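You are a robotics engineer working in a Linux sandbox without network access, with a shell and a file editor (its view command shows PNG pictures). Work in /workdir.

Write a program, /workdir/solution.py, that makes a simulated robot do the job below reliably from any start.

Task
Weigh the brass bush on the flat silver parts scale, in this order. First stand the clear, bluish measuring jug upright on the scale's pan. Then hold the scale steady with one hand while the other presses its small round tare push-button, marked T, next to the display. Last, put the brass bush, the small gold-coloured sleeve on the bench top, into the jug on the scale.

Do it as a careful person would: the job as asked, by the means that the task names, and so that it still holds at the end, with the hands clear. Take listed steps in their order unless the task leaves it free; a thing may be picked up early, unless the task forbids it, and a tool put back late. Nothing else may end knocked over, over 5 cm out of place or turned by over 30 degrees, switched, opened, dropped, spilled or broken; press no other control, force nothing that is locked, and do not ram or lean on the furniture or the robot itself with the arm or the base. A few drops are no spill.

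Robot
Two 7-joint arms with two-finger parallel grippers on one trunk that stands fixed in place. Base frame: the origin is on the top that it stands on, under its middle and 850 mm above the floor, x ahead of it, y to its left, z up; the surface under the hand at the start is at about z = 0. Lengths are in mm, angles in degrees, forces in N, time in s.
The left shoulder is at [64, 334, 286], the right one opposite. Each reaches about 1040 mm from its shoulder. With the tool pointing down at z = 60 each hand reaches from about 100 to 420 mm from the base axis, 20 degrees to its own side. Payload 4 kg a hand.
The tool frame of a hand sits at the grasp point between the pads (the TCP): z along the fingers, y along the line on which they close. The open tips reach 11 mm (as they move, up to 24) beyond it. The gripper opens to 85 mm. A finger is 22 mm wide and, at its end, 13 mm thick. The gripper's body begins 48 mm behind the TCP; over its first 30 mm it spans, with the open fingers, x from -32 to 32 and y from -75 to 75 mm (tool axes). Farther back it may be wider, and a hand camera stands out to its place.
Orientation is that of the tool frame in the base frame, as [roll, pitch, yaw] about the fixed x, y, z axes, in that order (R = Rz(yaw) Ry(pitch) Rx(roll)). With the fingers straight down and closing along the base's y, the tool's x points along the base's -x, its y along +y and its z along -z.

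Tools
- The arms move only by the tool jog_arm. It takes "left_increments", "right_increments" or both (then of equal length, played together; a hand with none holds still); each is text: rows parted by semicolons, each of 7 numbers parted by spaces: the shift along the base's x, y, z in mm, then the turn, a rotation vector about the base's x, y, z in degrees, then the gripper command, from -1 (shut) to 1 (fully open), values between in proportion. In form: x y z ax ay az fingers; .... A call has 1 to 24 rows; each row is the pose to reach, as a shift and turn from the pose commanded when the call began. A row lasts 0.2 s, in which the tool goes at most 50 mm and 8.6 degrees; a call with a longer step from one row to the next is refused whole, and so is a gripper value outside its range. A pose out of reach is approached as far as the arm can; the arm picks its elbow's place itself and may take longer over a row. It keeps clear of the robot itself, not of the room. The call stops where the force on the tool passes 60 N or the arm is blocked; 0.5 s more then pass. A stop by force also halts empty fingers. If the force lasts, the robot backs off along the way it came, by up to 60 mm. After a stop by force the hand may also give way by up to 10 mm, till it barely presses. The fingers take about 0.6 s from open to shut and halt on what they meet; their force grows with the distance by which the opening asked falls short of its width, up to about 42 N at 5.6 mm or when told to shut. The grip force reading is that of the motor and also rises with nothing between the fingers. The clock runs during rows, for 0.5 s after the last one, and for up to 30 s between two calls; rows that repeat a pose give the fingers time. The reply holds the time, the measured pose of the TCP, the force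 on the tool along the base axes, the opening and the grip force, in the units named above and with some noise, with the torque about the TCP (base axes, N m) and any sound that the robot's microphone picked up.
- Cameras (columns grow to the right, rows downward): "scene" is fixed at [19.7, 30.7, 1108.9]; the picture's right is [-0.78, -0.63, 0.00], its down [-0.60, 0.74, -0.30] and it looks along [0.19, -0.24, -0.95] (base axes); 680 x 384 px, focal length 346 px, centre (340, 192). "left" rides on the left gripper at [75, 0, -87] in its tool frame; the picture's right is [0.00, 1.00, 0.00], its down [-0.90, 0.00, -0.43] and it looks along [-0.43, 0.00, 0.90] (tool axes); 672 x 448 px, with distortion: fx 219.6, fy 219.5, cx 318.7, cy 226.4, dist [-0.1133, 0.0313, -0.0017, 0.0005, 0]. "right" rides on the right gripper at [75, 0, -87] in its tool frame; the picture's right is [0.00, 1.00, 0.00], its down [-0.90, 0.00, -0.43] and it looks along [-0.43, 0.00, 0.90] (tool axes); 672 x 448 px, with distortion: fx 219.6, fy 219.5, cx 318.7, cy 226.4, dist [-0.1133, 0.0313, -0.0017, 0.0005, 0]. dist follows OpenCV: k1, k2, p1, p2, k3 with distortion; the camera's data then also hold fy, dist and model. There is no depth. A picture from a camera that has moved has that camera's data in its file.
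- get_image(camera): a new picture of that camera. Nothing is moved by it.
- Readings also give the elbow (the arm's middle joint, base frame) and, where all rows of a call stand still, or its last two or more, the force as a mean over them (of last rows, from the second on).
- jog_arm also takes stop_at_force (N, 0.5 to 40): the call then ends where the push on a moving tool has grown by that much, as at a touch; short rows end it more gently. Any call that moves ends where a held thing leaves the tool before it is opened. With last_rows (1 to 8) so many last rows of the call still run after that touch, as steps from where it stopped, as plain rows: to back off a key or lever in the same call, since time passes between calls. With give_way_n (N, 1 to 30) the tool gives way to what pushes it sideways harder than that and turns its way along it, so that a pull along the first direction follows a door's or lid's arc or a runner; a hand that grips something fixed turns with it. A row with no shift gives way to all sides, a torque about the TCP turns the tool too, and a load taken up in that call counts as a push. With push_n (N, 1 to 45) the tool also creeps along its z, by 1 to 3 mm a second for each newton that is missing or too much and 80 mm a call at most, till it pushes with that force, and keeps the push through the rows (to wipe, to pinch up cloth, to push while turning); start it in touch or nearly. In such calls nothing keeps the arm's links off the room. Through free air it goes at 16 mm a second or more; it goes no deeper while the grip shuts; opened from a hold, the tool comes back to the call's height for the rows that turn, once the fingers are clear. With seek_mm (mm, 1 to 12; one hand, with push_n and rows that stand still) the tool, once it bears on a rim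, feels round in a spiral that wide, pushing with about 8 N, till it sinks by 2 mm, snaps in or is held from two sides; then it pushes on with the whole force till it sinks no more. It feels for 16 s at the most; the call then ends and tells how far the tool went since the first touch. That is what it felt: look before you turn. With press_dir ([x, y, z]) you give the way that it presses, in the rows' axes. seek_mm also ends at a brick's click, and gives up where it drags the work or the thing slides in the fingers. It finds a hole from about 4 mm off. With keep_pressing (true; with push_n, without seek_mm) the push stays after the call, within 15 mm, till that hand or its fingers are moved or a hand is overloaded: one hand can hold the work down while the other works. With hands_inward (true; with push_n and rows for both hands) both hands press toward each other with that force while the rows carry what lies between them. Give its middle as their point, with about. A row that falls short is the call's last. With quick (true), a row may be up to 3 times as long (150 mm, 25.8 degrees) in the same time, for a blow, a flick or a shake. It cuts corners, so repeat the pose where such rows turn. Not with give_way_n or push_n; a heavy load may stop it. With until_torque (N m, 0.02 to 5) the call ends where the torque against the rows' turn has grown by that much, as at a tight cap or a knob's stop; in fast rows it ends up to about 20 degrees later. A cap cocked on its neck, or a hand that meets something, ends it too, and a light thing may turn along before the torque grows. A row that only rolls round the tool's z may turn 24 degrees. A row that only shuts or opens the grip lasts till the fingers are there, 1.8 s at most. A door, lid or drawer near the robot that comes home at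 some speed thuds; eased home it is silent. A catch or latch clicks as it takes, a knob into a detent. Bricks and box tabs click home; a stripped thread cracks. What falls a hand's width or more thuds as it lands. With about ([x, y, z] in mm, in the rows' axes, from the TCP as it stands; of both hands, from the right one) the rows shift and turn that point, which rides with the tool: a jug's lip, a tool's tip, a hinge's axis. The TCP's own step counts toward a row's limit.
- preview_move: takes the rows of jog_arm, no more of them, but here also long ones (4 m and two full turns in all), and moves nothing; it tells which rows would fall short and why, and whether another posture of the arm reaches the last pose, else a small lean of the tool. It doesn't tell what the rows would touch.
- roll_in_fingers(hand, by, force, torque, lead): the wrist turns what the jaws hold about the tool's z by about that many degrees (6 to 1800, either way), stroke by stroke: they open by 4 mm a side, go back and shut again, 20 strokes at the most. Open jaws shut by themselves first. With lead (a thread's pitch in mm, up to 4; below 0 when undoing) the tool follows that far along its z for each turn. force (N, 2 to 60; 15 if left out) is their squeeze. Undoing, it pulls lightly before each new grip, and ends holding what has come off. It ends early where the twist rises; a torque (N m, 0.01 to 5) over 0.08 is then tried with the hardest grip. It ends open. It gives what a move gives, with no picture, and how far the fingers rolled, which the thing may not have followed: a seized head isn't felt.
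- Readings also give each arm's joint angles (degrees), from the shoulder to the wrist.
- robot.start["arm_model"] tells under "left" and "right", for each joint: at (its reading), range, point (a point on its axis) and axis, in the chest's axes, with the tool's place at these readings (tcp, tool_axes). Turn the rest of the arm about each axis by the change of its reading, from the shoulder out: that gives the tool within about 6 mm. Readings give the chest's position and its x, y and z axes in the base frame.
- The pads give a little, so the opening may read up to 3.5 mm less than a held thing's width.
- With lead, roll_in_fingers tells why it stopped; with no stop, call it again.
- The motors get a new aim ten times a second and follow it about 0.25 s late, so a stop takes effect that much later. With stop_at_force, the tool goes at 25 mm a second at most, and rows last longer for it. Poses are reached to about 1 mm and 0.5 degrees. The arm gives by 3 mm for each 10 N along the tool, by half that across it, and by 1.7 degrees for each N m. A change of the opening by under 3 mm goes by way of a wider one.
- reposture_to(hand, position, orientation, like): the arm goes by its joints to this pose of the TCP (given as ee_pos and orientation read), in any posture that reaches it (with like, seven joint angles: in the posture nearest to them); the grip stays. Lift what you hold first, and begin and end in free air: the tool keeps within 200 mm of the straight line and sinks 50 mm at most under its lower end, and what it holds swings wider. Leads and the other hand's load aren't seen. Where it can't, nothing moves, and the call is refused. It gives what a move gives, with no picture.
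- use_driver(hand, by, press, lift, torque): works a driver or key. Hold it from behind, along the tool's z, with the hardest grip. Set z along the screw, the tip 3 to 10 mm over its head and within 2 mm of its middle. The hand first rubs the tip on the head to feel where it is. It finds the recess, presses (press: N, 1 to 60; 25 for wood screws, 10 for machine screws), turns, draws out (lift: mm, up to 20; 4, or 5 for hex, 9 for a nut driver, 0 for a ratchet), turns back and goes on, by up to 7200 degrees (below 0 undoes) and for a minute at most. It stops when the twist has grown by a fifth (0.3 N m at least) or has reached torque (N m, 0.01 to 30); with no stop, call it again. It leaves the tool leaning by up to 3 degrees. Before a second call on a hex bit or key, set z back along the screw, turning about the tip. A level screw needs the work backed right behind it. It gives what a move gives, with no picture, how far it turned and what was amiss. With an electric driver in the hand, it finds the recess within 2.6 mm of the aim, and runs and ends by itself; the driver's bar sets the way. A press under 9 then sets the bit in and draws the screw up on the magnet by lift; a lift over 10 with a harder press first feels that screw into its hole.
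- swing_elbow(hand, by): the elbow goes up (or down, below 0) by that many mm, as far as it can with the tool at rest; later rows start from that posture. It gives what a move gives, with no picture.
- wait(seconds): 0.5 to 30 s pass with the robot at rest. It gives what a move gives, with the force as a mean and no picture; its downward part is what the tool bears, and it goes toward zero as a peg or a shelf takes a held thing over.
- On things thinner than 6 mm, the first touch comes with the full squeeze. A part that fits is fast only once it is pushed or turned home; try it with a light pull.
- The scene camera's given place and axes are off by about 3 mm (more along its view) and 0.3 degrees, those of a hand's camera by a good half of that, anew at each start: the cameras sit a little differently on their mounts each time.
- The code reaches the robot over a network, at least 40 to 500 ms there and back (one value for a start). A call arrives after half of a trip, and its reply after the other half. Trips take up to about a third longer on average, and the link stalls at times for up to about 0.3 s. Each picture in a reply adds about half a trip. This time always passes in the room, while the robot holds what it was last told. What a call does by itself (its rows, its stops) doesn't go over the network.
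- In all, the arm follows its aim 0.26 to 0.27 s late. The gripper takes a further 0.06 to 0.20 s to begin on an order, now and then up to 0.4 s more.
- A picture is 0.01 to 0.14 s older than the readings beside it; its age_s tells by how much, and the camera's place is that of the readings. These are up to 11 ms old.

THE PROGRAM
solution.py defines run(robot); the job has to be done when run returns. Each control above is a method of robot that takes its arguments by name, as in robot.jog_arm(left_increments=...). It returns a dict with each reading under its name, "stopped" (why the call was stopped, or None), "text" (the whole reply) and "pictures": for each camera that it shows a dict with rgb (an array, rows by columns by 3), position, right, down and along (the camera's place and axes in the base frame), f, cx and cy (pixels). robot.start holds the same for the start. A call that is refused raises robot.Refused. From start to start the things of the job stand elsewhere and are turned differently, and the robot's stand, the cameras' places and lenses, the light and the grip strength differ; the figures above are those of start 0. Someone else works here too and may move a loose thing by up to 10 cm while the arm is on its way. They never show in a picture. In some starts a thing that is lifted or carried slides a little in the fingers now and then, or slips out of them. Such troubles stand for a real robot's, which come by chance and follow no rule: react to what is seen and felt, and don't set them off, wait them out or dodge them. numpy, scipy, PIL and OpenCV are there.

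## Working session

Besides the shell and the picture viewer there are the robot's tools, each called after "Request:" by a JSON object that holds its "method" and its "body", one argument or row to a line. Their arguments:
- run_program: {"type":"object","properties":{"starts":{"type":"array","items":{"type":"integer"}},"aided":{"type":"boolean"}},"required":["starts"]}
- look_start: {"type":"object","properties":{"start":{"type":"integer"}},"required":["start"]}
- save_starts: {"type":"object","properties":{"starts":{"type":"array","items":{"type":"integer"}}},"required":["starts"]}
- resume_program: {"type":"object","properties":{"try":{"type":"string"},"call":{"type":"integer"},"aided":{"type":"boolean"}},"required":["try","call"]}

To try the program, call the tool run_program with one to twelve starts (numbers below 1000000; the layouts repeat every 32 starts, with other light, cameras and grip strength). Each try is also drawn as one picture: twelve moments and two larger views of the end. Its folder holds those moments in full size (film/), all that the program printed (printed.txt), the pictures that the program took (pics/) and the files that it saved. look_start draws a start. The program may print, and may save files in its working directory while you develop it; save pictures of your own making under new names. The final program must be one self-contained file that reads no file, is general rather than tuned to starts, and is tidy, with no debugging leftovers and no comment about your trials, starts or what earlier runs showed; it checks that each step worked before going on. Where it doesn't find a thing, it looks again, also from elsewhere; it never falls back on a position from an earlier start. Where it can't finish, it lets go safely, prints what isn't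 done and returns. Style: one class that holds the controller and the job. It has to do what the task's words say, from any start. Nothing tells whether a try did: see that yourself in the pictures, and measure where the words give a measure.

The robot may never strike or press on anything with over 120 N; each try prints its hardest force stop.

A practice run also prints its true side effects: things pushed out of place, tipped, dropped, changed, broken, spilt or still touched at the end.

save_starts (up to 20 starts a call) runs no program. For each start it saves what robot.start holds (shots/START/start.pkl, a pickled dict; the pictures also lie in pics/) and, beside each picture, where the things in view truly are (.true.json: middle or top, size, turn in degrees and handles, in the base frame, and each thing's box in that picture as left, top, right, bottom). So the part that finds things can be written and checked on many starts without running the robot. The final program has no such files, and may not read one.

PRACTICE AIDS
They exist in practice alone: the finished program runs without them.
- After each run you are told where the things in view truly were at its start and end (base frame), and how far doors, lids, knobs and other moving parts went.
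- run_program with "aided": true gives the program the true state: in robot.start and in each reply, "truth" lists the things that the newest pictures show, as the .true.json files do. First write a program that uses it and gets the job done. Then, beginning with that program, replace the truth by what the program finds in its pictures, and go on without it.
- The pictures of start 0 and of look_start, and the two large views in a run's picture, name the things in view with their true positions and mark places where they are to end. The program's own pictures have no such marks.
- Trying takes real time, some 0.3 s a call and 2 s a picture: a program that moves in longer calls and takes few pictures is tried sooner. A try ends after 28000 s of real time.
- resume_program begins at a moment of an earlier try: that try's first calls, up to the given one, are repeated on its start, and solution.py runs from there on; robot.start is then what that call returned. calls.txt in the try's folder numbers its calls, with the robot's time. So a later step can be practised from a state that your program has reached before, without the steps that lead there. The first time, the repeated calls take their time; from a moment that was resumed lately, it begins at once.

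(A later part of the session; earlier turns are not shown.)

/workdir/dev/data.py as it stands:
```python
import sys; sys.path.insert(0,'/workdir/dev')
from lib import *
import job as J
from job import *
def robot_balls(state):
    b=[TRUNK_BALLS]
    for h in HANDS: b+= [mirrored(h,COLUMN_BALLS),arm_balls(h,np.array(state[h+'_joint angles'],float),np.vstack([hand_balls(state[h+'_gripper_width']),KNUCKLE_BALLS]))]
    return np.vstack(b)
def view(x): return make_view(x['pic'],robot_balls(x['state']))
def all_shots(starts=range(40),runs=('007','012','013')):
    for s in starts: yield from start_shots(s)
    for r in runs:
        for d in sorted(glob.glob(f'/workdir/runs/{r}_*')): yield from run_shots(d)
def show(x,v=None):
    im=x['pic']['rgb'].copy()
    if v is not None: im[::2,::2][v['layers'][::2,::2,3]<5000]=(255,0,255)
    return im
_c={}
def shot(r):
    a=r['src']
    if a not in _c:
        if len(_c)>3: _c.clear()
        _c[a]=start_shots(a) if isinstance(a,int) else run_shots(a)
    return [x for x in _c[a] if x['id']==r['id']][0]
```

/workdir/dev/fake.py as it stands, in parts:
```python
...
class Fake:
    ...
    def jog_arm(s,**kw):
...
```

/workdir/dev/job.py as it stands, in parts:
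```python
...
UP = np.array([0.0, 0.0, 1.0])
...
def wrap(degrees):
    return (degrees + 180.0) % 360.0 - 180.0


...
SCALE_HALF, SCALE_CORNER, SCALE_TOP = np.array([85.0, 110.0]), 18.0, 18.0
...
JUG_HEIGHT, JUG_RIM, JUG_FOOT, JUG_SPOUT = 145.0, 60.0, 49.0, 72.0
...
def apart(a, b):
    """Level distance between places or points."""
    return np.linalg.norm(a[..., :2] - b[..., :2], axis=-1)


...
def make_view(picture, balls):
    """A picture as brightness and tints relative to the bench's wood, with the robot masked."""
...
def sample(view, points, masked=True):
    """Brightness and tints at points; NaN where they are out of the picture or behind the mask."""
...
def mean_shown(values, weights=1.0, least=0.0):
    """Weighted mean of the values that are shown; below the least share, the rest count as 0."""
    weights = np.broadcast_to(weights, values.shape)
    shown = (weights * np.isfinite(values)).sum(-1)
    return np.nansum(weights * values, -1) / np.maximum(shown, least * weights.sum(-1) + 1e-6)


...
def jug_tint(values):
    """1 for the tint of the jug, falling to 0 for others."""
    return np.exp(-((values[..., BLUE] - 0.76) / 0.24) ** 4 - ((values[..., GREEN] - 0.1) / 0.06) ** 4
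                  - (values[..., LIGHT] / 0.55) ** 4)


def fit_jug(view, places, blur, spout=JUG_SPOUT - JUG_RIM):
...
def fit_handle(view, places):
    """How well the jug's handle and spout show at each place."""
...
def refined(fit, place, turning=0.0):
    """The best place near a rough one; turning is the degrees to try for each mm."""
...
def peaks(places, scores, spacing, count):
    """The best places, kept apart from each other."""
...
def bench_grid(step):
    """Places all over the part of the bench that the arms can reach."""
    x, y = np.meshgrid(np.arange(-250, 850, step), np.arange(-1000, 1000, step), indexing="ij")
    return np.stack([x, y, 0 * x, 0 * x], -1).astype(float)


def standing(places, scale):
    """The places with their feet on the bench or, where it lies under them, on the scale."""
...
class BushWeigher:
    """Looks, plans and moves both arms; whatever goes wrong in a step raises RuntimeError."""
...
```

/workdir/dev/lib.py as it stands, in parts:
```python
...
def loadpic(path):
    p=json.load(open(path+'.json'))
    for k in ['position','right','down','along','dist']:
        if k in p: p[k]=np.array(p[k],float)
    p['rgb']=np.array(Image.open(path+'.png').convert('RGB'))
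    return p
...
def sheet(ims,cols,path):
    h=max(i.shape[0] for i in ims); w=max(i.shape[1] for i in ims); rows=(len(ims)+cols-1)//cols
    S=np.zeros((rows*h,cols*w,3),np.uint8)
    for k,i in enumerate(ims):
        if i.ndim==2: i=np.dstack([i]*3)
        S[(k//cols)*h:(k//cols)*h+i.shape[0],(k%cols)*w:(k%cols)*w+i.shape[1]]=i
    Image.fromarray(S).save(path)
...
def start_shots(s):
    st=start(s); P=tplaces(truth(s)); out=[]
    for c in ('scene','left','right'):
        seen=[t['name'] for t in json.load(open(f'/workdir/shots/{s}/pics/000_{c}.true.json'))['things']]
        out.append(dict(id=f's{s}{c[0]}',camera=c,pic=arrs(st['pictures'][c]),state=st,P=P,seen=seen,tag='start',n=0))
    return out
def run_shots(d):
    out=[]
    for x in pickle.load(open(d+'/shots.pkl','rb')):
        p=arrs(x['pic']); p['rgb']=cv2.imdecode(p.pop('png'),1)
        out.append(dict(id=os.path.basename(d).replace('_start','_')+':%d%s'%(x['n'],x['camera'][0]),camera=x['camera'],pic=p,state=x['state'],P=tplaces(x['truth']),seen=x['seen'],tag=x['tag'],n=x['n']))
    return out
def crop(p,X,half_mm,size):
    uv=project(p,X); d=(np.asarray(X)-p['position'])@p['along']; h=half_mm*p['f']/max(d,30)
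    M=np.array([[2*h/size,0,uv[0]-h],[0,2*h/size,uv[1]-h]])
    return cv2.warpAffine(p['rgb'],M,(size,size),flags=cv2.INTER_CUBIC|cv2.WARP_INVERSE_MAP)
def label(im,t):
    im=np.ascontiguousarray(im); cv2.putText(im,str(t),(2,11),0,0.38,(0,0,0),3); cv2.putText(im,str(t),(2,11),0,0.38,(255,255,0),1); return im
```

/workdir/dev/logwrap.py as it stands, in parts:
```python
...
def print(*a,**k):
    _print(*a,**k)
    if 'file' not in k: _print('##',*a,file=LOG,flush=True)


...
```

```bash
cd /workdir; cat > solution.py <<'E'
def run(robot):
    s=robot.start; h='right'; n=0; durs=[]
    print(s[h+'_ee_pos'],s[h+'_gripper_width'])
    for k in range(120):
        w=s[h+'_gripper_width']; t=s['t']
        s=robot.jog_arm(right_increments='0 0 0 0 0 0 %.3f'%(2*(w+4)/85-1)); durs.append(round(s['t']-t,1))
        if s['stopped']: print(k,'open',durs[-1],s['stopped'],s[h+'_contact_force'],s[h+'_gripper_width'],s[h+'_ee_pos'])
        s=robot.jog_arm(right_increments='0 0 0 0 0 0 -1')
        if s['stopped']: print(k,'shut',s['stopped'],s[h+'_contact_force'],s[h+'_gripper_width'],s[h+'_ee_pos'])
        if s[h+'_gripper_width']<20: print('lost at',k); break
    print(sorted(durs)[::8],s[h+'_ee_pos'])
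E
```

```text
(no output)
```

Request:
{"method": "resume_program", "body": {
  "try": "066_start5144",
  "call": 89
}}

```text
start 5144: the program ran to its end; ended at 559 s after 240 calls; force stops 0; side effects: bush is still touched; picture: runs/069_start5144/film.png
truly, at the start (base frame, mm): measuring jug middle [274.0, -362.0, 73.0], turned -166.0 degrees; parts scale pan top [210.0, 109.0, 18.0], turned -114.0 degrees; parts scale middle [194.0, 116.0, 9.0], turned -114.0 degrees; parts scale tare button middle [93.0, 101.0, 19.0], slid to -0.0 (shut 0.0, open 2.0); brass bush middle [331.0, 375.0, 16.0], turned 129.0 degrees; jug top [288.0, -358.0, 4.0], turned -166.0 degrees; spray degreaser trigger middle [657.0, 64.0, 225.0], turned to -0.0 degrees (shut 0.0, open 20.0); steel parts dish middle [460.0, -170.0, 21.0], turned -90.0 degrees; inspection card middle [430.0, 250.0, 1.0], turned -90.0 degrees; rubber stamp middle [530.0, 50.0, 39.0], turned -90.0 degrees; washer middle [510.0, -300.0, 1.0], turned -90.0 degrees; ten millimetre gauge block middle [540.0, 161.0, 5.0], turned -83.0 degrees; twenty millimetre gauge block middle [540.0, 209.0, 5.0], turned -87.0 degrees; washer middle [521.0, -334.0, 1.0], turned -90.0 degrees; nut middle [615.0, -142.0, 18.0], turned -121.0 degrees; washer middle [622.0, -173.0, 15.0], turned 128.0 degrees
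truly, at the end (base frame, mm): measuring jug middle [225.0, 102.0, 91.0], turned -21.0 degrees; parts scale pan top [210.0, 109.0, 18.0], turned -114.0 degrees; parts scale middle [194.0, 116.0, 9.0], turned -114.0 degrees; parts scale tare button middle [93.0, 101.0, 19.0], slid to -0.0 (shut 0.0, open 2.0); brass bush middle [331.0, 374.0, 16.0], turned 126.0 degrees; jug top [212.0, 107.0, 22.0], turned -21.0 degrees; orange blank middle [330.0, 510.0, 69.0], turned 30.0 degrees; inspection card middle [430.0, 250.0, 1.0], turned -90.0 degrees; red plug gauge middle [540.0, 390.0, 64.0], turned -90.0 degrees; green plug gauge middle [520.0, 490.0, 64.0], turned -90.0 degrees; fifty millimetre gauge block middle [540.0, 305.0, 5.0], turned -95.0 degrees; thirty millimetre gauge block middle [540.0, 257.0, 5.0], turned -91.0 degrees; twenty millimetre gauge block middle [540.0, 209.0, 5.0], turned -87.0 degrees; ten millimetre gauge block middle [540.0, 161.0, 5.0], turned -83.0 degrees; steel setting ring middle [650.0, 230.0, 11.0], turned -90.0 degrees; grey blank middle [670.0, 470.0, 69.0], turned -90.0 degrees
truly, parts that move: parts scale tare button slides from 0 (shut) to 2 (open) mm: -0 at the start, -0 to 1.6 on the way, -0 at the end; spray degreaser trigger turns from 0 (shut) to 20 (open) degrees: -0 at the start, -0 to -0 on the way, -0 at the end
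[331.7, 374.3, 30.5] 29.6
[1.3, 1.3, 1.3, 1.4, 1.4, 1.5, 1.5, 1.5, 1.5, 1.6, 1.6, 1.6, 1.8, 1.9, 1.9] [331.7, 374.2, 30.1]
```

```bash
cd /workdir; cat > dev/watch.py <<'E'


class Watch:
    def __init__(s,robot): s.r=robot; s.start=robot.start; s.Refused=robot.Refused; s.n=0; s.last=robot.start
    def __getattr__(s,name):
        f=getattr(s.r,name)
        def call(**kw):
            import sys
            s.n+=1; r=f(**kw)
            st=r.get('stopped')
            if name!='get_image':
                if st and 'as much as was asked' not in st:
                    fr=sys._getframe(1); names=[]
                    while fr and len(names)<4: names.append(fr.f_code.co_name); fr=fr.f_back
                    h=kw.get('hand') or ('left' if 'left_increments' in kw else 'right')
                    print('STOP',s.n,names,st[:260],'| dt %.1f'%(r['t']-s.last['t']),[(x[h+'_ee_pos'],x[h+'_gripper_width'],x[h+'_contact_force']) for x in (s.last,r)] if 'left the' not in st and 'slipped' not in st else '',r.get('heard'))
                s.last=r
            return r
        return call


def run(robot):
    BushWeigher(Watch(robot)).run()
E
cat dev/job.py dev/watch.py > solution.py
```

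```text
(no output)
```

Request:
{"method": "run_program", "body": {
  "starts": [4098,5144,6144,6155,6156,6157,6158,6159,6160,6161,6162,6163]
}}

```text
start 4098: the program ran to its end; ended at 174 s after 93 calls; force stops 0; side effects: none; picture: runs/070_start4098/film.png
truly, at the start (base frame, mm): measuring jug middle [203.0, -180.0, 73.0], turned 150.0 degrees; parts scale pan top [263.0, -551.0, 18.0], turned 133.0 degrees; parts scale middle [276.0, -539.0, 9.0], turned 133.0 degrees; parts scale tare button middle [301.0, -440.0, 19.0], slid to -0.0 (shut 0.0, open 2.0); brass bush middle [45.0, -637.0, 16.0], turned -132.0 degrees; jug top [216.0, -187.0, 4.0], turned 150.0 degrees
truly, at the end (base frame, mm): measuring jug middle [248.0, -546.0, 91.0], turned 165.0 degrees; parts scale pan top [263.0, -551.0, 18.0], turned 133.0 degrees; parts scale middle [276.0, -539.0, 9.0], turned 133.0 degrees; parts scale tare button middle [301.0, -440.0, 19.0], slid to -0.0 (shut 0.0, open 2.0); brass bush middle [265.0, -550.0, 38.0], turned -18.0 degrees; jug top [262.0, -550.0, 22.0], turned 165.0 degrees
truly, parts that move: parts scale tare button slides from 0 (shut) to 2 (open) mm: -0 at the start, -0 to 1.4 on the way, -0 at the end; right bench drawer slides from 0 (shut) to 380 (open) mm: 0 at the start, 0 to 0 on the way, 0 at the end; left bench drawer slides from 0 (shut) to 380 (open) mm: 0 at the start, 0 to 0 on the way, 0 at the end; spray degreaser trigger turns from 0 (shut) to 20 (open) degrees: -0 at the start, -0 to -0 on the way, -0 at the end
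Done.

start 5144: the program ran to its end; ended at 251 s after 106 calls; force stops 0; side effects: none; picture: runs/070_start5144/film.png
truly, at the start (base frame, mm): measuring jug middle [274.0, -362.0, 73.0], turned -166.0 degrees; parts scale pan top [210.0, 109.0, 18.0], turned -114.0 degrees; parts scale middle [194.0, 116.0, 9.0], turned -114.0 degrees; parts scale tare button middle [93.0, 101.0, 19.0], slid to -0.0 (shut 0.0, open 2.0); brass bush middle [331.0, 375.0, 16.0], turned 129.0 degrees; jug top [288.0, -358.0, 4.0], turned -166.0 degrees; spray degreaser trigger middle [657.0, 64.0, 225.0], turned to -0.0 degrees (shut 0.0, open 20.0); steel parts dish middle [460.0, -170.0, 21.0], turned -90.0 degrees; inspection card middle [430.0, 250.0, 1.0], turned -90.0 degrees; rubber stamp middle [530.0, 50.0, 39.0], turned -90.0 degrees; washer middle [510.0, -300.0, 1.0], turned -90.0 degrees; ten millimetre gauge block middle [540.0, 161.0, 5.0], turned -83.0 degrees; twenty millimetre gauge block middle [540.0, 209.0, 5.0], turned -87.0 degrees; washer middle [521.0, -334.0, 1.0], turned -90.0 degrees; nut middle [615.0, -142.0, 18.0], turned -121.0 degrees; washer middle [622.0, -173.0, 15.0], turned 128.0 degrees
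truly, at the end (base frame, mm): measuring jug middle [224.0, 102.0, 91.0], turned -24.0 degrees; parts scale pan top [210.0, 109.0, 18.0], turned -114.0 degrees; parts scale middle [194.0, 116.0, 9.0], turned -114.0 degrees; brass bush middle [211.0, 116.0, 38.0], turned -36.0 degrees; jug top [211.0, 108.0, 22.0], turned -24.0 degrees; orange blank middle [330.0, 510.0, 69.0], turned 30.0 degrees; lid middle [670.0, -520.0, 210.0], turned -90.0 degrees; green plug gauge middle [520.0, 490.0, 64.0], turned -90.0 degrees; red plug gauge middle [540.0, 390.0, 64.0], turned -90.0 degrees; microfibre cloth middle [342.0, -592.0, 3.0]; sponge middle [535.0, -530.0, 16.0]; washer middle [510.0, -368.0, 1.0], turned -90.0 degrees
truly, parts that move: parts scale tare button slides from 0 (shut) to 2 (open) mm: -0 at the start, -0 to 1.6 on the way, -0 at the end; spray degreaser trigger turns from 0 (shut) to 20 (open) degrees: -0 at the start, -0 to -0 on the way, -0 at the end
Setback: the jug is not where it was seen before.
Done.

start 6144: the program ran to its end; ended at 239 s after 101 calls; force stops 0; side effects: none; picture: runs/070_start6144/film.png
truly, at the start (base frame, mm): measuring jug middle [323.0, -461.0, 73.0], turned -11.0 degrees; parts scale pan top [213.0, -67.0, 18.0], turned -101.0 degrees; parts scale middle [195.0, -63.0, 9.0], turned -101.0 degrees; parts scale tare button middle [100.0, -100.0, 19.0], slid to -0.0 (shut 0.0, open 2.0); brass bush middle [131.0, 180.0, 16.0], turned 55.0 degrees; jug top [309.0, -458.0, 4.0], turned -11.0 degrees; spray degreaser trigger middle [657.0, -36.0, 225.0], turned to -0.0 degrees (shut 0.0, open 20.0); lid middle [670.0, -620.0, 210.0], turned -90.0 degrees; spray degreaser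 middle [670.0, -70.0, 135.0], turned -70.0 degrees; rubber stamp middle [530.0, -50.0, 39.0], turned -90.0 degrees; ten millimetre gauge block middle [540.0, 61.0, 5.0], turned -83.0 degrees; washer middle [510.0, -468.0, 1.0], turned -90.0 degrees; washer middle [521.0, -434.0, 1.0], turned -90.0 degrees; washer middle [510.0, -400.0, 1.0], turned -90.0 degrees; twenty millimetre gauge block middle [540.0, 109.0, 5.0], turned -87.0 degrees
truly, at the end (base frame, mm): measuring jug middle [221.0, -80.0, 91.0], turned -53.0 degrees; parts scale pan top [213.0, -67.0, 18.0], turned -101.0 degrees; parts scale middle [195.0, -63.0, 9.0], turned -101.0 degrees; parts scale tare button middle [100.0, -100.0, 19.0], slid to -0.0 (shut 0.0, open 2.0); brass bush middle [210.0, -65.0, 38.0], turned 92.0 degrees; jug top [212.0, -68.0, 22.0], turned -53.0 degrees; orange blank middle [330.0, 410.0, 69.0], turned 30.0 degrees; orange blank middle [330.0, 670.0, 69.0], turned 70.0 degrees; green plug gauge middle [520.0, 390.0, 64.0], turned -90.0 degrees; lid middle [670.0, -620.0, 210.0], turned -90.0 degrees; washer middle [510.0, -468.0, 1.0], turned -90.0 degrees; orange blank middle [522.0, 682.0, 73.0], turned -10.0 degrees; washer middle [510.0, -400.0, 1.0], turned -90.0 degrees; washer middle [521.0, -434.0, 1.0], turned -90.0 degrees; red plug gauge middle [540.0, 290.0, 64.0], turned -90.0 degrees; steel parts dish middle [460.0, -270.0, 21.0], turned -90.0 degrees
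truly, parts that move: parts scale tare button slides from 0 (shut) to 2 (open) mm: -0 at the start, -0 to 1.6 on the way, -0 at the end; spray degreaser trigger turns from 0 (shut) to 20 (open) degrees: -0 at the start, -0 to -0 on the way, -0 at the end; right bench drawer slides from 0 (shut) to 380 (open) mm: 0 at the start, 0 to 0 on the way, 0 at the end
Done.

start 6155: the program ran to its end; ended at 190 s after 94 calls; force stops 0; side effects: none; picture: runs/070_start6155/film.png
truly, at the start (base frame, mm): measuring jug middle [141.0, -158.0, 73.0], turned -76.0 degrees; parts scale pan top [248.0, 150.0, 18.0], turned -44.0 degrees; parts scale middle [235.0, 137.0, 9.0], turned -44.0 degrees; parts scale tare button middle [214.0, 37.0, 19.0], slid to -0.0 (shut 0.0, open 2.0); brass bush middle [172.0, 358.0, 16.0], turned 123.0 degrees; jug top [137.0, -144.0, 4.0], turned -76.0 degrees; orange blank middle [330.0, 510.0, 69.0], turned 30.0 degrees; spray degreaser trigger middle [657.0, 64.0, 225.0], turned to -0.0 degrees (shut 0.0, open 20.0); red plug gauge middle [540.0, 390.0, 64.0], turned -90.0 degrees; green plug gauge middle [520.0, 490.0, 64.0], turned -90.0 degrees; grey blank middle [670.0, 470.0, 69.0], turned -90.0 degrees; fifty millimetre gauge block middle [540.0, 305.0, 5.0], turned -95.0 degrees; inspection card middle [430.0, 250.0, 1.0], turned -90.0 degrees; thirty millimetre gauge block middle [540.0, 257.0, 5.0], turned -91.0 degrees; rubber stamp middle [530.0, 50.0, 39.0], turned -90.0 degrees; steel parts dish middle [460.0, -170.0, 21.0], turned -90.0 degrees
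truly, at the end (base frame, mm): measuring jug middle [258.0, 140.0, 91.0], turned -48.0 degrees; parts scale pan top [248.0, 150.0, 18.0], turned -44.0 degrees; parts scale middle [235.0, 137.0, 9.0], turned -44.0 degrees; parts scale tare button middle [214.0, 37.0, 19.0], slid to -0.0 (shut 0.0, open 2.0); brass bush middle [243.0, 154.0, 38.0], turned 157.0 degrees; jug top [248.0, 151.0, 22.0], turned -48.0 degrees; orange blank middle [330.0, 510.0, 69.0], turned 30.0 degrees; green plug gauge middle [520.0, 490.0, 64.0], turned -90.0 degrees; red plug gauge middle [540.0, 390.0, 64.0], turned -90.0 degrees; microfibre cloth middle [342.0, -592.0, 3.0]; sponge middle [535.0, -530.0, 16.0]; washer middle [510.0, -368.0, 1.0], turned -90.0 degrees
truly, parts that move: parts scale tare button slides from 0 (shut) to 2 (open) mm: -0 at the start, -0 to 1.5 on the way, -0 at the end; spray degreaser trigger turns from 0 (shut) to 20 (open) degrees: -0 at the start, -0 to -0 on the way, -0 at the end; left bench drawer slides from 0 (shut) to 380 (open) mm: 0 at the start, 0 to 0 on the way, 0 at the end
Done.

start 6156: the program ran to its end; ended at 208 s after 105 calls; force stops 0; side effects: none; picture: runs/070_start6156/film.png
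truly, at the start (base frame, mm): measuring jug middle [181.0, 144.0, 73.0], turned -68.0 degrees; parts scale pan top [398.0, 175.0, 18.0], turned -164.0 degrees; parts scale middle [393.0, 192.0, 9.0], turned -164.0 degrees; parts scale tare button middle [317.0, 260.0, 19.0], slid to -0.0 (shut 0.0, open 2.0); brass bush middle [545.0, 71.0, 16.0], turned 28.0 degrees; jug top [176.0, 158.0, 4.0], turned -68.0 degrees; spray degreaser trigger middle [414.0, -308.0, 225.0], turned to -0.0 degrees (shut 0.0, open 20.0); rubber stamp middle [400.0, -180.0, 39.0], turned 180.0 degrees; inspection card middle [600.0, -80.0, 1.0], turned 180.0 degrees; ten millimetre gauge block middle [511.0, -190.0, 5.0], turned -173.0 degrees; twenty millimetre gauge block middle [559.0, -190.0, 5.0], turned -177.0 degrees; thirty millimetre gauge block middle [607.0, -190.0, 5.0], turned 179.0 degrees
truly, at the end (base frame, mm): measuring jug middle [402.0, 158.0, 91.0], turned -77.0 degrees; parts scale pan top [398.0, 175.0, 18.0], turned -164.0 degrees; parts scale middle [393.0, 192.0, 9.0], turned -164.0 degrees; parts scale tare button middle [317.0, 260.0, 19.0], slid to -0.0 (shut 0.0, open 2.0); brass bush middle [396.0, 177.0, 38.0], turned 37.0 degrees; jug top [399.0, 172.0, 22.0], turned -77.0 degrees; spray degreaser trigger middle [414.0, -308.0, 225.0], turned to -0.0 degrees (shut 0.0, open 20.0); spray degreaser middle [380.0, -320.0, 135.0], turned -160.0 degrees; nut middle [232.0, -316.0, 18.0], turned -174.0 degrees; washer middle [208.0, -335.0, 15.0], turned -165.0 degrees; nut middle [192.0, -322.0, 23.0], turned 141.0 degrees; wing nut middle [232.0, -284.0, 24.0], turned 113.0 degrees; nut middle [177.0, -328.0, 18.0], turned -83.0 degrees; bolt middle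 [202.0, -298.0, 23.0], turned 0.0 degrees; steel parts dish middle [200.0, -300.0, 21.0], turned 180.0 degrees; nut middle [208.0, -265.0, 18.0], turned 149.0 degrees
truly, parts that move: parts scale tare button slides from 0 (shut) to 2 (open) mm: -0 at the start, -0 to 1.5 on the way, -0 at the end; spray degreaser trigger turns from 0 (shut) to 20 (open) degrees: -0 at the start, -0 to -0 on the way, -0 at the end; right bench drawer slides from 0 (shut) to 380 (open) mm: 0 at the start, 0 to 0 on the way, 0 at the end
Setback: the jug has slid down in the fingers.
Done.

start 6157: the program ran to its end; ended at 174 s after 95 calls; force stops 0; side effects: none; picture: runs/070_start6157/film.png
truly, at the start (base frame, mm): measuring jug middle [178.0, -130.0, 73.0], turned 80.0 degrees; parts scale pan top [253.0, 85.0, 18.0], turned -92.0 degrees; parts scale middle [235.0, 86.0, 9.0], turned -92.0 degrees; parts scale tare button middle [147.0, 35.0, 19.0], slid to -0.0 (shut 0.0, open 2.0); brass bush middle [328.0, 240.0, 16.0], turned 126.0 degrees; jug top [176.0, -144.0, 4.0], turned 80.0 degrees; spray degreaser trigger middle [657.0, 164.0, 225.0], turned to -0.0 degrees (shut 0.0, open 20.0); inspection card middle [430.0, 350.0, 1.0], turned -90.0 degrees; twenty millimetre gauge block middle [540.0, 309.0, 5.0], turned -87.0 degrees; ten millimetre gauge block middle [540.0, 261.0, 5.0], turned -83.0 degrees; rubber stamp middle [530.0, 150.0, 39.0], turned -90.0 degrees; thirty millimetre gauge block middle [540.0, 357.0, 5.0], turned -91.0 degrees; spray degreaser middle [670.0, 130.0, 135.0], turned -70.0 degrees; fifty millimetre gauge block middle [540.0, 405.0, 5.0], turned -95.0 degrees; red plug gauge middle [540.0, 490.0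, 64.0], turned -90.0 degrees; steel setting ring middle [650.0, 330.0, 11.0], turned -90.0 degrees
truly, at the end (base frame, mm): measuring jug middle [268.0, 83.0, 91.0], turned -3.0 degrees; parts scale pan top [253.0, 85.0, 18.0], turned -92.0 degrees; parts scale middle [235.0, 86.0, 9.0], turned -92.0 degrees; parts scale tare button middle [147.0, 35.0, 19.0], slid to -0.0 (shut 0.0, open 2.0); brass bush middle [249.0, 83.0, 38.0], turned 145.0 degrees; jug top [253.0, 84.0, 22.0], turned -3.0 degrees; orange blank middle [330.0, 610.0, 69.0], turned 30.0 degrees; microfibre cloth middle [342.0, -492.0, 3.0]; red plug gauge middle [540.0, 490.0, 64.0], turned -90.0 degrees; green plug gauge middle [520.0, 590.0, 64.0], turned -90.0 degrees; inspection card middle [430.0, 350.0, 1.0], turned -90.0 degrees; sponge middle [535.0, -430.0, 16.0]; aluminium slug middle [550.0, -550.0, 30.0], turned -90.0 degrees; fifty millimetre gauge block middle [540.0, 405.0, 5.0], turned -95.0 degrees
truly, parts that move: parts scale tare button slides from 0 (shut) to 2 (open) mm: -0 at the start, -0 to 1.6 on the way, -0 at the end; spray degreaser trigger turns from 0 (shut) to 20 (open) degrees: -0 at the start, -0 to -0 on the way, -0 at the end; right bench drawer slides from 0 (shut) to 380 (open) mm: 0 at the start, 0 to 0 on the way, 0 at the end
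Done.

start 6158: the program ran to its end; ended at 192 s after 92 calls; force stops 0; side effects: none; picture: runs/070_start6158/film.png
truly, at the start (base frame, mm): measuring jug middle [159.0, 184.0, 73.0], turned 86.0 degrees; parts scale pan top [171.0, -159.0, 18.0], turned 101.0 degrees; parts scale middle [189.0, -155.0, 9.0], turned 101.0 degrees; parts scale tare button middle [262.0, -84.0, 19.0], slid to -0.0 (shut 0.0, open 2.0); brass bush middle [328.0, -364.0, 16.0], turned -14.0 degrees; jug top [158.0, 169.0, 4.0], turned 86.0 degrees
truly, at the end (base frame, mm): measuring jug middle [160.0, -143.0, 91.0], turned 129.0 degrees; parts scale pan top [171.0, -159.0, 18.0], turned 102.0 degrees; parts scale middle [189.0, -155.0, 9.0], turned 102.0 degrees; parts scale tare button middle [262.0, -84.0, 19.0], slid to -0.0 (shut 0.0, open 2.0); brass bush middle [163.0, -162.0, 38.0], turned 59.0 degrees; jug top [170.0, -154.0, 22.0], turned 129.0 degrees
truly, parts that move: parts scale tare button slides from 0 (shut) to 2 (open) mm: -0 at the start, -0 to 1.6 on the way, -0 at the end; right bench drawer slides from 0 (shut) to 380 (open) mm: 0 at the start, 0 to 0 on the way, 0 at the end; left bench drawer slides from 0 (shut) to 380 (open) mm: 0 at the start, 0 to 0 on the way, 0 at the end
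Done.

start 6159: the program ran to its end; ended at 338 s after 167 calls; force stops 0; side effects: none; picture: runs/070_start6159/film.png
truly, at the start (base frame, mm): measuring jug middle [358.0, -352.0, 73.0], turned -87.0 degrees; parts scale pan top [215.0, 16.0, 18.0], turned -78.0 degrees; parts scale middle [197.0, 12.0, 9.0], turned -78.0 degrees; parts scale tare button middle [124.0, -59.0, 19.0], slid to -0.0 (shut 0.0, open 2.0); brass bush middle [426.0, 354.0, 16.0], turned 101.0 degrees; jug top [357.0, -337.0, 4.0], turned -87.0 degrees; spray degreaser trigger middle [657.0, 64.0, 225.0], turned to -0.0 degrees (shut 0.0, open 20.0); rubber stamp middle [530.0, 50.0, 39.0], turned -90.0 degrees
truly, at the end (base frame, mm): measuring jug middle [230.0, 20.0, 91.0], turned 7.0 degrees; parts scale pan top [215.0, 16.0, 18.0], turned -78.0 degrees; parts scale middle [197.0, 12.0, 9.0], turned -78.0 degrees; parts scale tare button middle [124.0, -59.0, 19.0], slid to -0.0 (shut 0.0, open 2.0); brass bush middle [212.0, 16.0, 38.0], turned 57.0 degrees; jug top [216.0, 18.0, 22.0], turned 7.0 degrees; orange blank middle [330.0, 510.0, 69.0], turned 30.0 degrees; lid middle [670.0, -520.0, 210.0], turned -90.0 degrees; green plug gauge middle [520.0, 490.0, 64.0], turned -90.0 degrees; microfibre cloth middle [342.0, -592.0, 3.0]; red plug gauge middle [540.0, 390.0, 64.0], turned -90.0 degrees; sponge middle [535.0, -530.0, 16.0]; washer middle [510.0, -368.0, 1.0], turned -90.0 degrees
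truly, parts that move: parts scale tare button slides from 0 (shut) to 2 (open) mm: -0 at the start, -0 to 1.5 on the way, -0 at the end; spray degreaser trigger turns from 0 (shut) to 20 (open) degrees: -0 at the start, -0 to -0 on the way, -0 at the end; right bench drawer slides from 0 (shut) to 380 (open) mm: 0 at the start, 0 to 0 on the way, 0 at the end
Setback: the jug cannot be found.
STOP 133 ['follow', 'carry', 'put_bush_in_jug', 'do_next_step'] stopped (left hand): the held thing left the tool; the commanded pose is now the measured one | dt 4.2  None
Setback: the bush slipped out of the left hand.
Done.

start 6160: the program ran to its end; ended at 253 s after 109 calls; force stops 0; side effects: none; picture: runs/070_start6160/film.png
truly, at the start (base frame, mm): measuring jug middle [120.0, -588.0, 73.0], turned 72.0 degrees; parts scale pan top [209.0, -46.0, 18.0], turned -44.0 degrees; parts scale middle [197.0, -59.0, 9.0], turned -44.0 degrees; parts scale tare button middle [177.0, -159.0, 19.0], slid to -0.0 (shut 0.0, open 2.0); brass bush middle [164.0, 294.0, 16.0], turned 20.0 degrees; jug top [116.0, -602.0, 4.0], turned 72.0 degrees; spray degreaser trigger middle [657.0, -136.0, 225.0], turned to -0.0 degrees (shut 0.0, open 20.0); inspection card middle [430.0, 50.0, 1.0], turned -90.0 degrees; twenty millimetre gauge block middle [540.0, 9.0, 5.0], turned -87.0 degrees; ten millimetre gauge block middle [540.0, -39.0, 5.0], turned -83.0 degrees; rubber stamp middle [530.0, -150.0, 39.0], turned -90.0 degrees; thirty millimetre gauge block middle [540.0, 57.0, 5.0], turned -91.0 degrees; spray degreaser middle [670.0, -170.0, 135.0], turned -70.0 degrees; fifty millimetre gauge block middle [540.0, 105.0, 5.0], turned -95.0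 degrees; red plug gauge middle [540.0, 190.0, 64.0], turned -90.0 degrees; steel setting ring middle [650.0, 30.0, 11.0], turned -90.0 degrees
truly, at the end (base frame, mm): measuring jug middle [198.0, -43.0, 91.0], turned 169.0 degrees; parts scale pan top [209.0, -46.0, 18.0], turned -44.0 degrees; parts scale middle [197.0, -59.0, 9.0], turned -44.0 degrees; parts scale tare button middle [178.0, -159.0, 19.0], slid to -0.0 (shut 0.0, open 2.0); brass bush middle [213.0, -48.0, 38.0], turned -26.0 degrees; jug top [212.0, -46.0, 22.0], turned 169.0 degrees; orange blank middle [330.0, 570.0, 69.0], turned 70.0 degrees; orange blank middle [330.0, 310.0, 69.0], turned 30.0 degrees; orange blank middle [522.0, 582.0, 73.0], turned -10.0 degrees; steel parts dish middle [460.0, -370.0, 21.0], turned -90.0 degrees; washer middle [510.0, -500.0, 1.0], turned -90.0 degrees; green plug gauge middle [520.0, 290.0, 64.0], turned -90.0 degrees; washer middle [521.0, -534.0, 1.0], turned -90.0 degrees; washer middle [510.0, -568.0, 1.0], turned -90.0 degrees; orange blank middle [655.0, 455.0, 73.0], turned -50.0 degrees
truly, parts that move: parts scale tare button slides from 0 (shut) to 2 (open) mm: -0 at the start, -0 to 1.6 on the way, -0 at the end; spray degreaser trigger turns from 0 (shut) to 20 (open) degrees: -0 at the start, -0 to -0 on the way, -0 at the end; right bench drawer slides from 0 (shut) to 380 (open) mm: 0 at the start, 0 to 0 on the way, 0 at the end
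Done.

start 6161: the program ran to its end; ended at 253 s after 137 calls; force stops 0; side effects: none; picture: runs/070_start6161/film.png
truly, at the start (base frame, mm): measuring jug middle [224.0, 258.0, 73.0], turned -154.0 degrees; parts scale pan top [218.0, -128.0, 18.0], turned 133.0 degrees; parts scale middle [231.0, -116.0, 9.0], turned 133.0 degrees; parts scale tare button middle [257.0, -17.0, 19.0], slid to -0.0 (shut 0.0, open 2.0); brass bush middle [0.0, -230.0, 16.0], turned -101.0 degrees; jug top [237.0, 264.0, 4.0], turned -154.0 degrees
truly, at the end (base frame, mm): measuring jug middle [205.0, -140.0, 91.0], turned -137.0 degrees; parts scale pan top [218.0, -128.0, 18.0], turned 133.0 degrees; parts scale middle [231.0, -116.0, 9.0], turned 133.0 degrees; parts scale tare button middle [257.0, -17.0, 19.0], slid to -0.0 (shut 0.0, open 2.0); brass bush middle [217.0, -128.0, 38.0], turned -135.0 degrees; jug top [215.0, -130.0, 22.0], turned -137.0 degrees
truly, parts that move: parts scale tare button slides from 0 (shut) to 2 (open) mm: -0 at the start, -0 to 1.6 on the way, -0 at the end; right bench drawer slides from 0 (shut) to 380 (open) mm: 0 at the start, 0 to 0 on the way, 0 at the end; spray degreaser trigger turns from 0 (shut) to 20 (open) degrees: -0 at the start, -0 to -0 on the way, -0 at the end; left bench drawer slides from 0 (shut) to 380 (open) mm: 0 at the start, 0 to 0 on the way, 0 at the end
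Setback: the bush slipped out of the left hand.
Done.

start 6162: the program ran to its end; ended at 339 s after 162 calls; force stops 0; side effects: none; picture: runs/070_start6162/film.png
truly, at the start (base frame, mm): measuring jug middle [286.0, 261.0, 73.0], turned 45.0 degrees; parts scale pan top [184.0, -79.0, 18.0], turned 84.0 degrees; parts scale middle [202.0, -81.0, 9.0], turned 84.0 degrees; parts scale tare button middle [294.0, -36.0, 19.0], slid to -0.0 (shut 0.0, open 2.0); brass bush middle [234.0, -374.0, 16.0], turned 134.0 degrees; jug top [276.0, 251.0, 4.0], turned 45.0 degrees
truly, at the end (base frame, mm): measuring jug middle [182.0, -71.0, 91.0], turned 95.0 degrees; parts scale pan top [184.0, -79.0, 18.0], turned 84.0 degrees; parts scale middle [202.0, -81.0, 9.0], turned 84.0 degrees; parts scale tare button middle [294.0, -36.0, 19.0], slid to -0.0 (shut 0.0, open 2.0); brass bush middle [190.0, -90.0, 38.0], turned 33.0 degrees; jug top [184.0, -86.0, 22.0], turned 95.0 degrees
truly, parts that move: parts scale tare button slides from 0 (shut) to 2 (open) mm: -0 at the start, -0 to 1.5 on the way, -0 at the end; right bench drawer slides from 0 (shut) to 380 (open) mm: 0 at the start, 0 to 0 on the way, 0 at the end; left bench drawer slides from 0 (shut) to 380 (open) mm: 0 at the start, 0 to 0 on the way, 0 at the end
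Setback: the jug has slid down in the fingers.
Setback: the bush is not where it was seen before.
STOP 98 ['follow', 'carry', 'put_bush_in_jug', 'do_next_step'] stopped (left hand): the held thing left the tool; the commanded pose is now the measured one | dt 2.7  None
Setback: the bush slipped out of the left hand.
STOP 113 ['jog', 'shift', 'take_bush', 'put_bush_in_jug'] stopped in row 3 (left hand): the held thing left the tool; the commanded pose is now the measured one | dt 2.4  None
Setback: the bush slipped out of the left hand.
Setback: the bush slipped out of the left hand.
Done.

start 6163: the program ran to its end; ended at 195 s after 93 calls; force stops 0; side effects: none; picture: runs/070_start6163/film.png
truly, at the start (base frame, mm): measuring jug middle [275.0, 39.0, 73.0], turned -11.0 degrees; parts scale pan top [283.0, -181.0, 18.0], turned 83.0 degrees; parts scale middle [301.0, -183.0, 9.0], turned 83.0 degrees; parts scale tare button middle [393.0, -138.0, 19.0], slid to -0.0 (shut 0.0, open 2.0); brass bush middle [218.0, -412.0, 16.0], turned -136.0 degrees; jug top [261.0, 42.0, 4.0], turned -11.0 degrees
truly, at the end (base frame, mm): measuring jug middle [273.0, -194.0, 91.0], turned -126.0 degrees; parts scale pan top [283.0, -181.0, 18.0], turned 83.0 degrees; parts scale middle [301.0, -183.0, 9.0], turned 83.0 degrees; parts scale tare button middle [393.0, -138.0, 19.0], slid to -0.0 (shut 0.0, open 2.0); brass bush middle [282.0, -179.0, 38.0], turned -50.0 degrees; jug top [282.0, -182.0, 22.0], turned -126.0 degrees
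truly, parts that move: parts scale tare button slides from 0 (shut) to 2 (open) mm: -0 at the start, -0 to 1.7 on the way, -0 at the end; right bench drawer slides from 0 (shut) to 380 (open) mm: 0 at the start, 0 to 0 on the way, 0 at the end; left bench drawer slides from 0 (shut) to 380 (open) mm: 0 at the start, 0 to 0 on the way, 0 at the end
Done.
```

```bash
cd /workdir; ls runs/070_start6159/pics | grep png | head -40 | tr '\n' ' '; python3 - <<'E'
import cv2, numpy as np, glob, os
d='runs/070_start6159/pics/'
names=[os.path.basename(f)[:-4] for f in sorted(glob.glob(d+'*.png'))][2:28]
names=[n for n in names if 'scene' not in n or n[:3] in('000',)][:16]
ims=[]
for n in names:
    im=cv2.imread(d+n+'.png'); im=cv2.resize(im,(480,320)); cv2.putText(im,n,(5,18),0,0.6,(0,255,255),2); ims.append(im)
while len(ims)%4: ims.append(np.zeros_like(ims[0]))
cv2.imwrite('dev/a.png',np.vstack([np.hstack(ims[i:i+4]) for i in range(0,len(ims),4)]))
E
```

```text
000_left.png 000_right.png 000_scene.png 001_scene.png 002_left.png 003_right.png 009_left.png 010_scene.png 015_left.png 016_scene.png 021_right.png 022_scene.png 027_left.png 028_scene.png 032_right.png 033_scene.png 037_left.png 038_scene.png 045_right.png 046_scene.png 054_left.png 055_scene.png 056_scene.png 057_left.png 058_right.png 066_right.png 069_right.png 071_right.png 092_right.png 095_right.png 099_scene.png 100_left.png 101_right.png 107_right.png 115_left.png 117_right.png 122_left.png 131_left.png 132_right.png 139_left.png 
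```

View /workdir/dev/a.png

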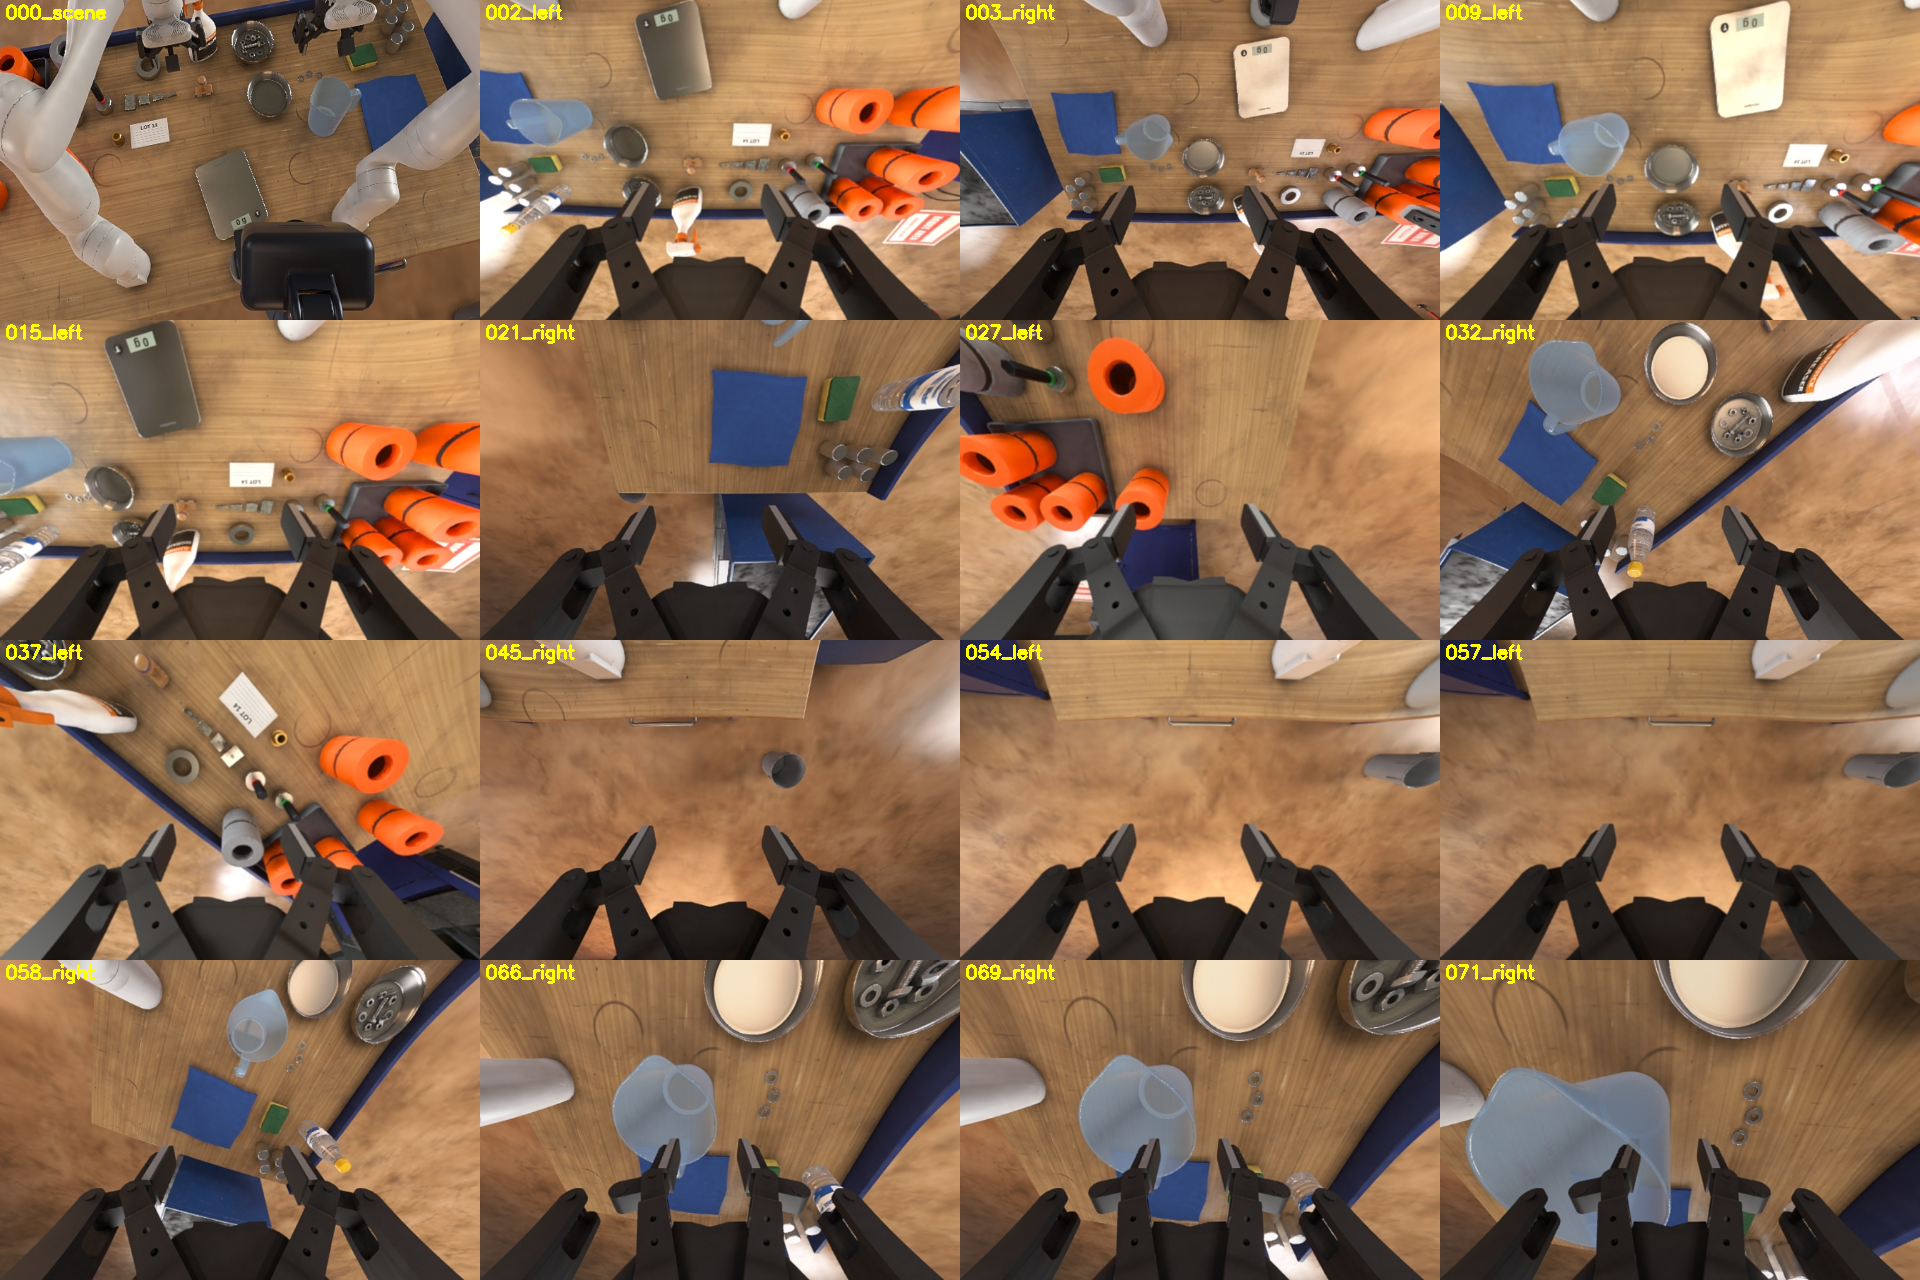

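```bash
cd /workdir/dev; cat > t20.py <<'E'
from data import *
far=np.array([[0,0,-5000,1.]])
def cands(view,scale):
    grid = standing(bench_grid(9.0).reshape(-1, 4), scale)
    tint = jug_tint(sample(view, grid[:, None, :3] + np.outer([20, 55, 90, 125], UP)))
    grid = grid[mean_shown(tint, least=0.25) > 0.5]
    for place in peaks(grid, fit_jug(view, grid, 7, 0), 40, 3):
        for spout in (0, JUG_SPOUT - JUG_RIM):
            place = standing(refined(lambda some, blur: fit_jug(view, standing(some, scale), blur, spout), place), scale)
            turned = np.c_[np.tile(place[:3], (120, 1)), np.arange(-180, 180, 3)]
            score = fit_handle(view, turned) + fit_jug(view, turned, 2)
            place = turned[ndimage.gaussian_filter1d(score, 1.5, mode="wrap").argmax()]
        yield place, fit_jug(view, place[None], 4)[0], fit_handle(view, place[None])[0]
if __name__=='__main__':
  d='/workdir/runs/070_start6159/pics/'
  for n in ['001_scene','002_left','003_right','009_left','010_scene','015_left','032_right','058_right','066_right','069_right']:
    v=make_view(loadpic(d+n),far)
    print(n,[(p.round().tolist(),round(f,2),round(h,2)) for p,f,h in cands(v,None) if f>0.4])
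E
OMP_NUM_THREADS=1 python3 t20.py | sed 's/np.float64//g'
cat > ev5.py <<'E'
from t20 import *
out=[]
for a in sys.argv[2:]:
    srcs=[int(a[1:])] if a[0]=='s' else sorted(glob.glob('/workdir/runs/'+a))
    for d in srcs:
        if not isinstance(d,int) and not os.path.exists(d+'/shots.pkl'): continue
        for x in (start_shots(d) if isinstance(d,int) else run_shots(d)):
            P=x['P']
            if 'jug' not in P or P['jug'][2]>25 or x['pic']['position'][2]<SCALE_TOP+JUG_HEIGHT+48: continue
            if x['camera']=='scene' and x['n']>60: continue
            v=view(x); eye=v['position']
            for p,f,h in cands(v,P.get('scale')):
                if f>0.5: out.append(dict(src=d,id=x['id'],cam=x['camera'],fit=f,handle=h,err=float(apart(p,P['jug'])),yerr=float(abs(wrap(p[3]-P['jug'][3]))),p=p,true=P['jug'],dist=float(np.linalg.norm(p[:3]-eye)),ratio=float(apart(p,eye)/eye[2]),im=crop(x['pic'],p[:3]+[0,0,80],150,96)))
        pickle.dump(out,open(sys.argv[1],'wb'))
E
export OMP_NUM_THREADS=1 OPENBLAS_NUM_THREADS=1; (timeout 540 python3 ev5.py j1.pkl $(for i in $(seq 0 39); do echo s$i; done) '007_*' '012_*' '013_*' '017_*' '021_*' '022_*') > c1.log 2>&1 & (timeout 540 python3 ev5.py j2.pkl '018_*' '034_*' '035_*' '037_*' '04*' '05*') > c2.log 2>&1; wait; cat c1.log c2.log
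```

```text
001_scene [([358.0, -335.0, 0.0, -84.0], (0.77), np.float32(0.44)), ([358.0, -335.0, 0.0, -84.0], (0.77), np.float32(0.44))]
002_left [([356.0, -336.0, 0.0, -57.0], (0.82), np.float32(0.27)), ([356.0, -336.0, 0.0, -57.0], (0.82), np.float32(0.27))]
003_right [([358.0, -336.0, 0.0, -3.0], (0.55), np.float32(0.55))]
009_left [([356.0, -337.0, 0.0, -69.0], (0.72), np.float32(0.46)), ([356.0, -337.0, 0.0, -69.0], (0.72), np.float32(0.46)), ([356.0, -337.0, 0.0, -69.0], (0.72), np.float32(0.46))]
010_scene [([358.0, -335.0, 0.0, -84.0], (0.79), np.float32(0.47)), ([358.0, -335.0, 0.0, -84.0], (0.79), np.float32(0.47))]
015_left [([355.0, -337.0, 0.0, -81.0], (0.86), np.float32(0.4)), ([355.0, -337.0, 0.0, -81.0], (0.86), np.float32(0.4))]
032_right [([356.0, -336.0, 0.0, 126.0], (0.78), np.float32(0.28)), ([357.0, -336.0, 0.0, 105.0], (0.76), np.float32(0.35))]
058_right [([358.0, -337.0, 0.0, -87.0], (0.81), np.float32(0.68)), ([358.0, -337.0, 0.0, -87.0], (0.81), np.float32(0.68))]
066_right [([358.0, -337.0, 0.0, -117.0], (0.66), np.float32(0.51)), ([358.0, -337.0, 0.0, -117.0], (0.66), np.float32(0.51))]
069_right [([358.0, -338.0, 0.0, -117.0], (0.68), np.float32(0.69)), ([357.0, -326.0, 0.0, 54.0], (0.47), np.float32(0.2))]
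```

```bash
cd /workdir/dev; cat > t21.py <<'E'
from data import *
R=pickle.load(open('j1.pkl','rb'))+pickle.load(open('j2.pkl','rb'))
print(len(R))
T=[r for r in R if r['err']<25]; F=[r for r in R if r['err']>=25]
for lo,hi in ((0.5,0.62),(0.62,0.7),(0.7,0.75),(0.75,0.8),(0.8,1.1)):
    for hl,hh in ((-1,0.35),(0.35,0.5),(0.5,2)):
        s=lambda A:[r for r in A if lo<=r['fit']<hi and hl<=r['handle']<hh]
        t=s(T); print(lo,hi,'handle',hl,hh,'true',len(t),'yaw>20:',sum(r['yerr']>20 for r in t),'yaw>60:',sum(r['yerr']>60 for r in t),'false',len(s(F)),'steep',sum(r['ratio']<1.8 for r in s(F)))
G=sorted([r for r in F if r['fit']>0.62],key=lambda r:-r['fit'])
ims=[label(r['im'],'%.2f %.2f e%d r%.1f'%(r['fit'],r['handle'],r['err'],r['ratio'])) for r in G[::max(1,len(G)//64)]]
sheet(ims,16,'a.png')
E
python3 t21.py
```

```text
2073
0.5 0.62 handle -1 0.35 true 12 yaw>20: 9 yaw>60: 9 false 0 steep 0
0.5 0.62 handle 0.35 0.5 true 106 yaw>20: 75 yaw>60: 70 false 1 steep 1
0.5 0.62 handle 0.5 2 true 82 yaw>20: 2 yaw>60: 1 false 0 steep 0
0.62 0.7 handle -1 0.35 true 1 yaw>20: 1 yaw>60: 1 false 0 steep 0
0.62 0.7 handle 0.35 0.5 true 132 yaw>20: 33 yaw>60: 17 false 0 steep 0
0.62 0.7 handle 0.5 2 true 247 yaw>20: 8 yaw>60: 7 false 3 steep 3
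0.7 0.75 handle -1 0.35 true 5 yaw>20: 2 yaw>60: 2 false 0 steep 0
0.7 0.75 handle 0.35 0.5 true 82 yaw>20: 16 yaw>60: 10 false 0 steep 0
0.7 0.75 handle 0.5 2 true 252 yaw>20: 1 yaw>60: 1 false 0 steep 0
0.75 0.8 handle -1 0.35 true 10 yaw>20: 4 yaw>60: 0 false 0 steep 0
0.75 0.8 handle 0.35 0.5 true 165 yaw>20: 16 yaw>60: 10 false 0 steep 0
0.75 0.8 handle 0.5 2 true 193 yaw>20: 2 yaw>60: 2 false 0 steep 0
0.8 1.1 handle -1 0.35 true 9 yaw>20: 1 yaw>60: 0 false 0 steep 0
0.8 1.1 handle 0.35 0.5 true 286 yaw>20: 9 yaw>60: 3 false 0 steep 0
0.8 1.1 handle 0.5 2 true 487 yaw>20: 0 yaw>60: 0 false 0 steep 0
```

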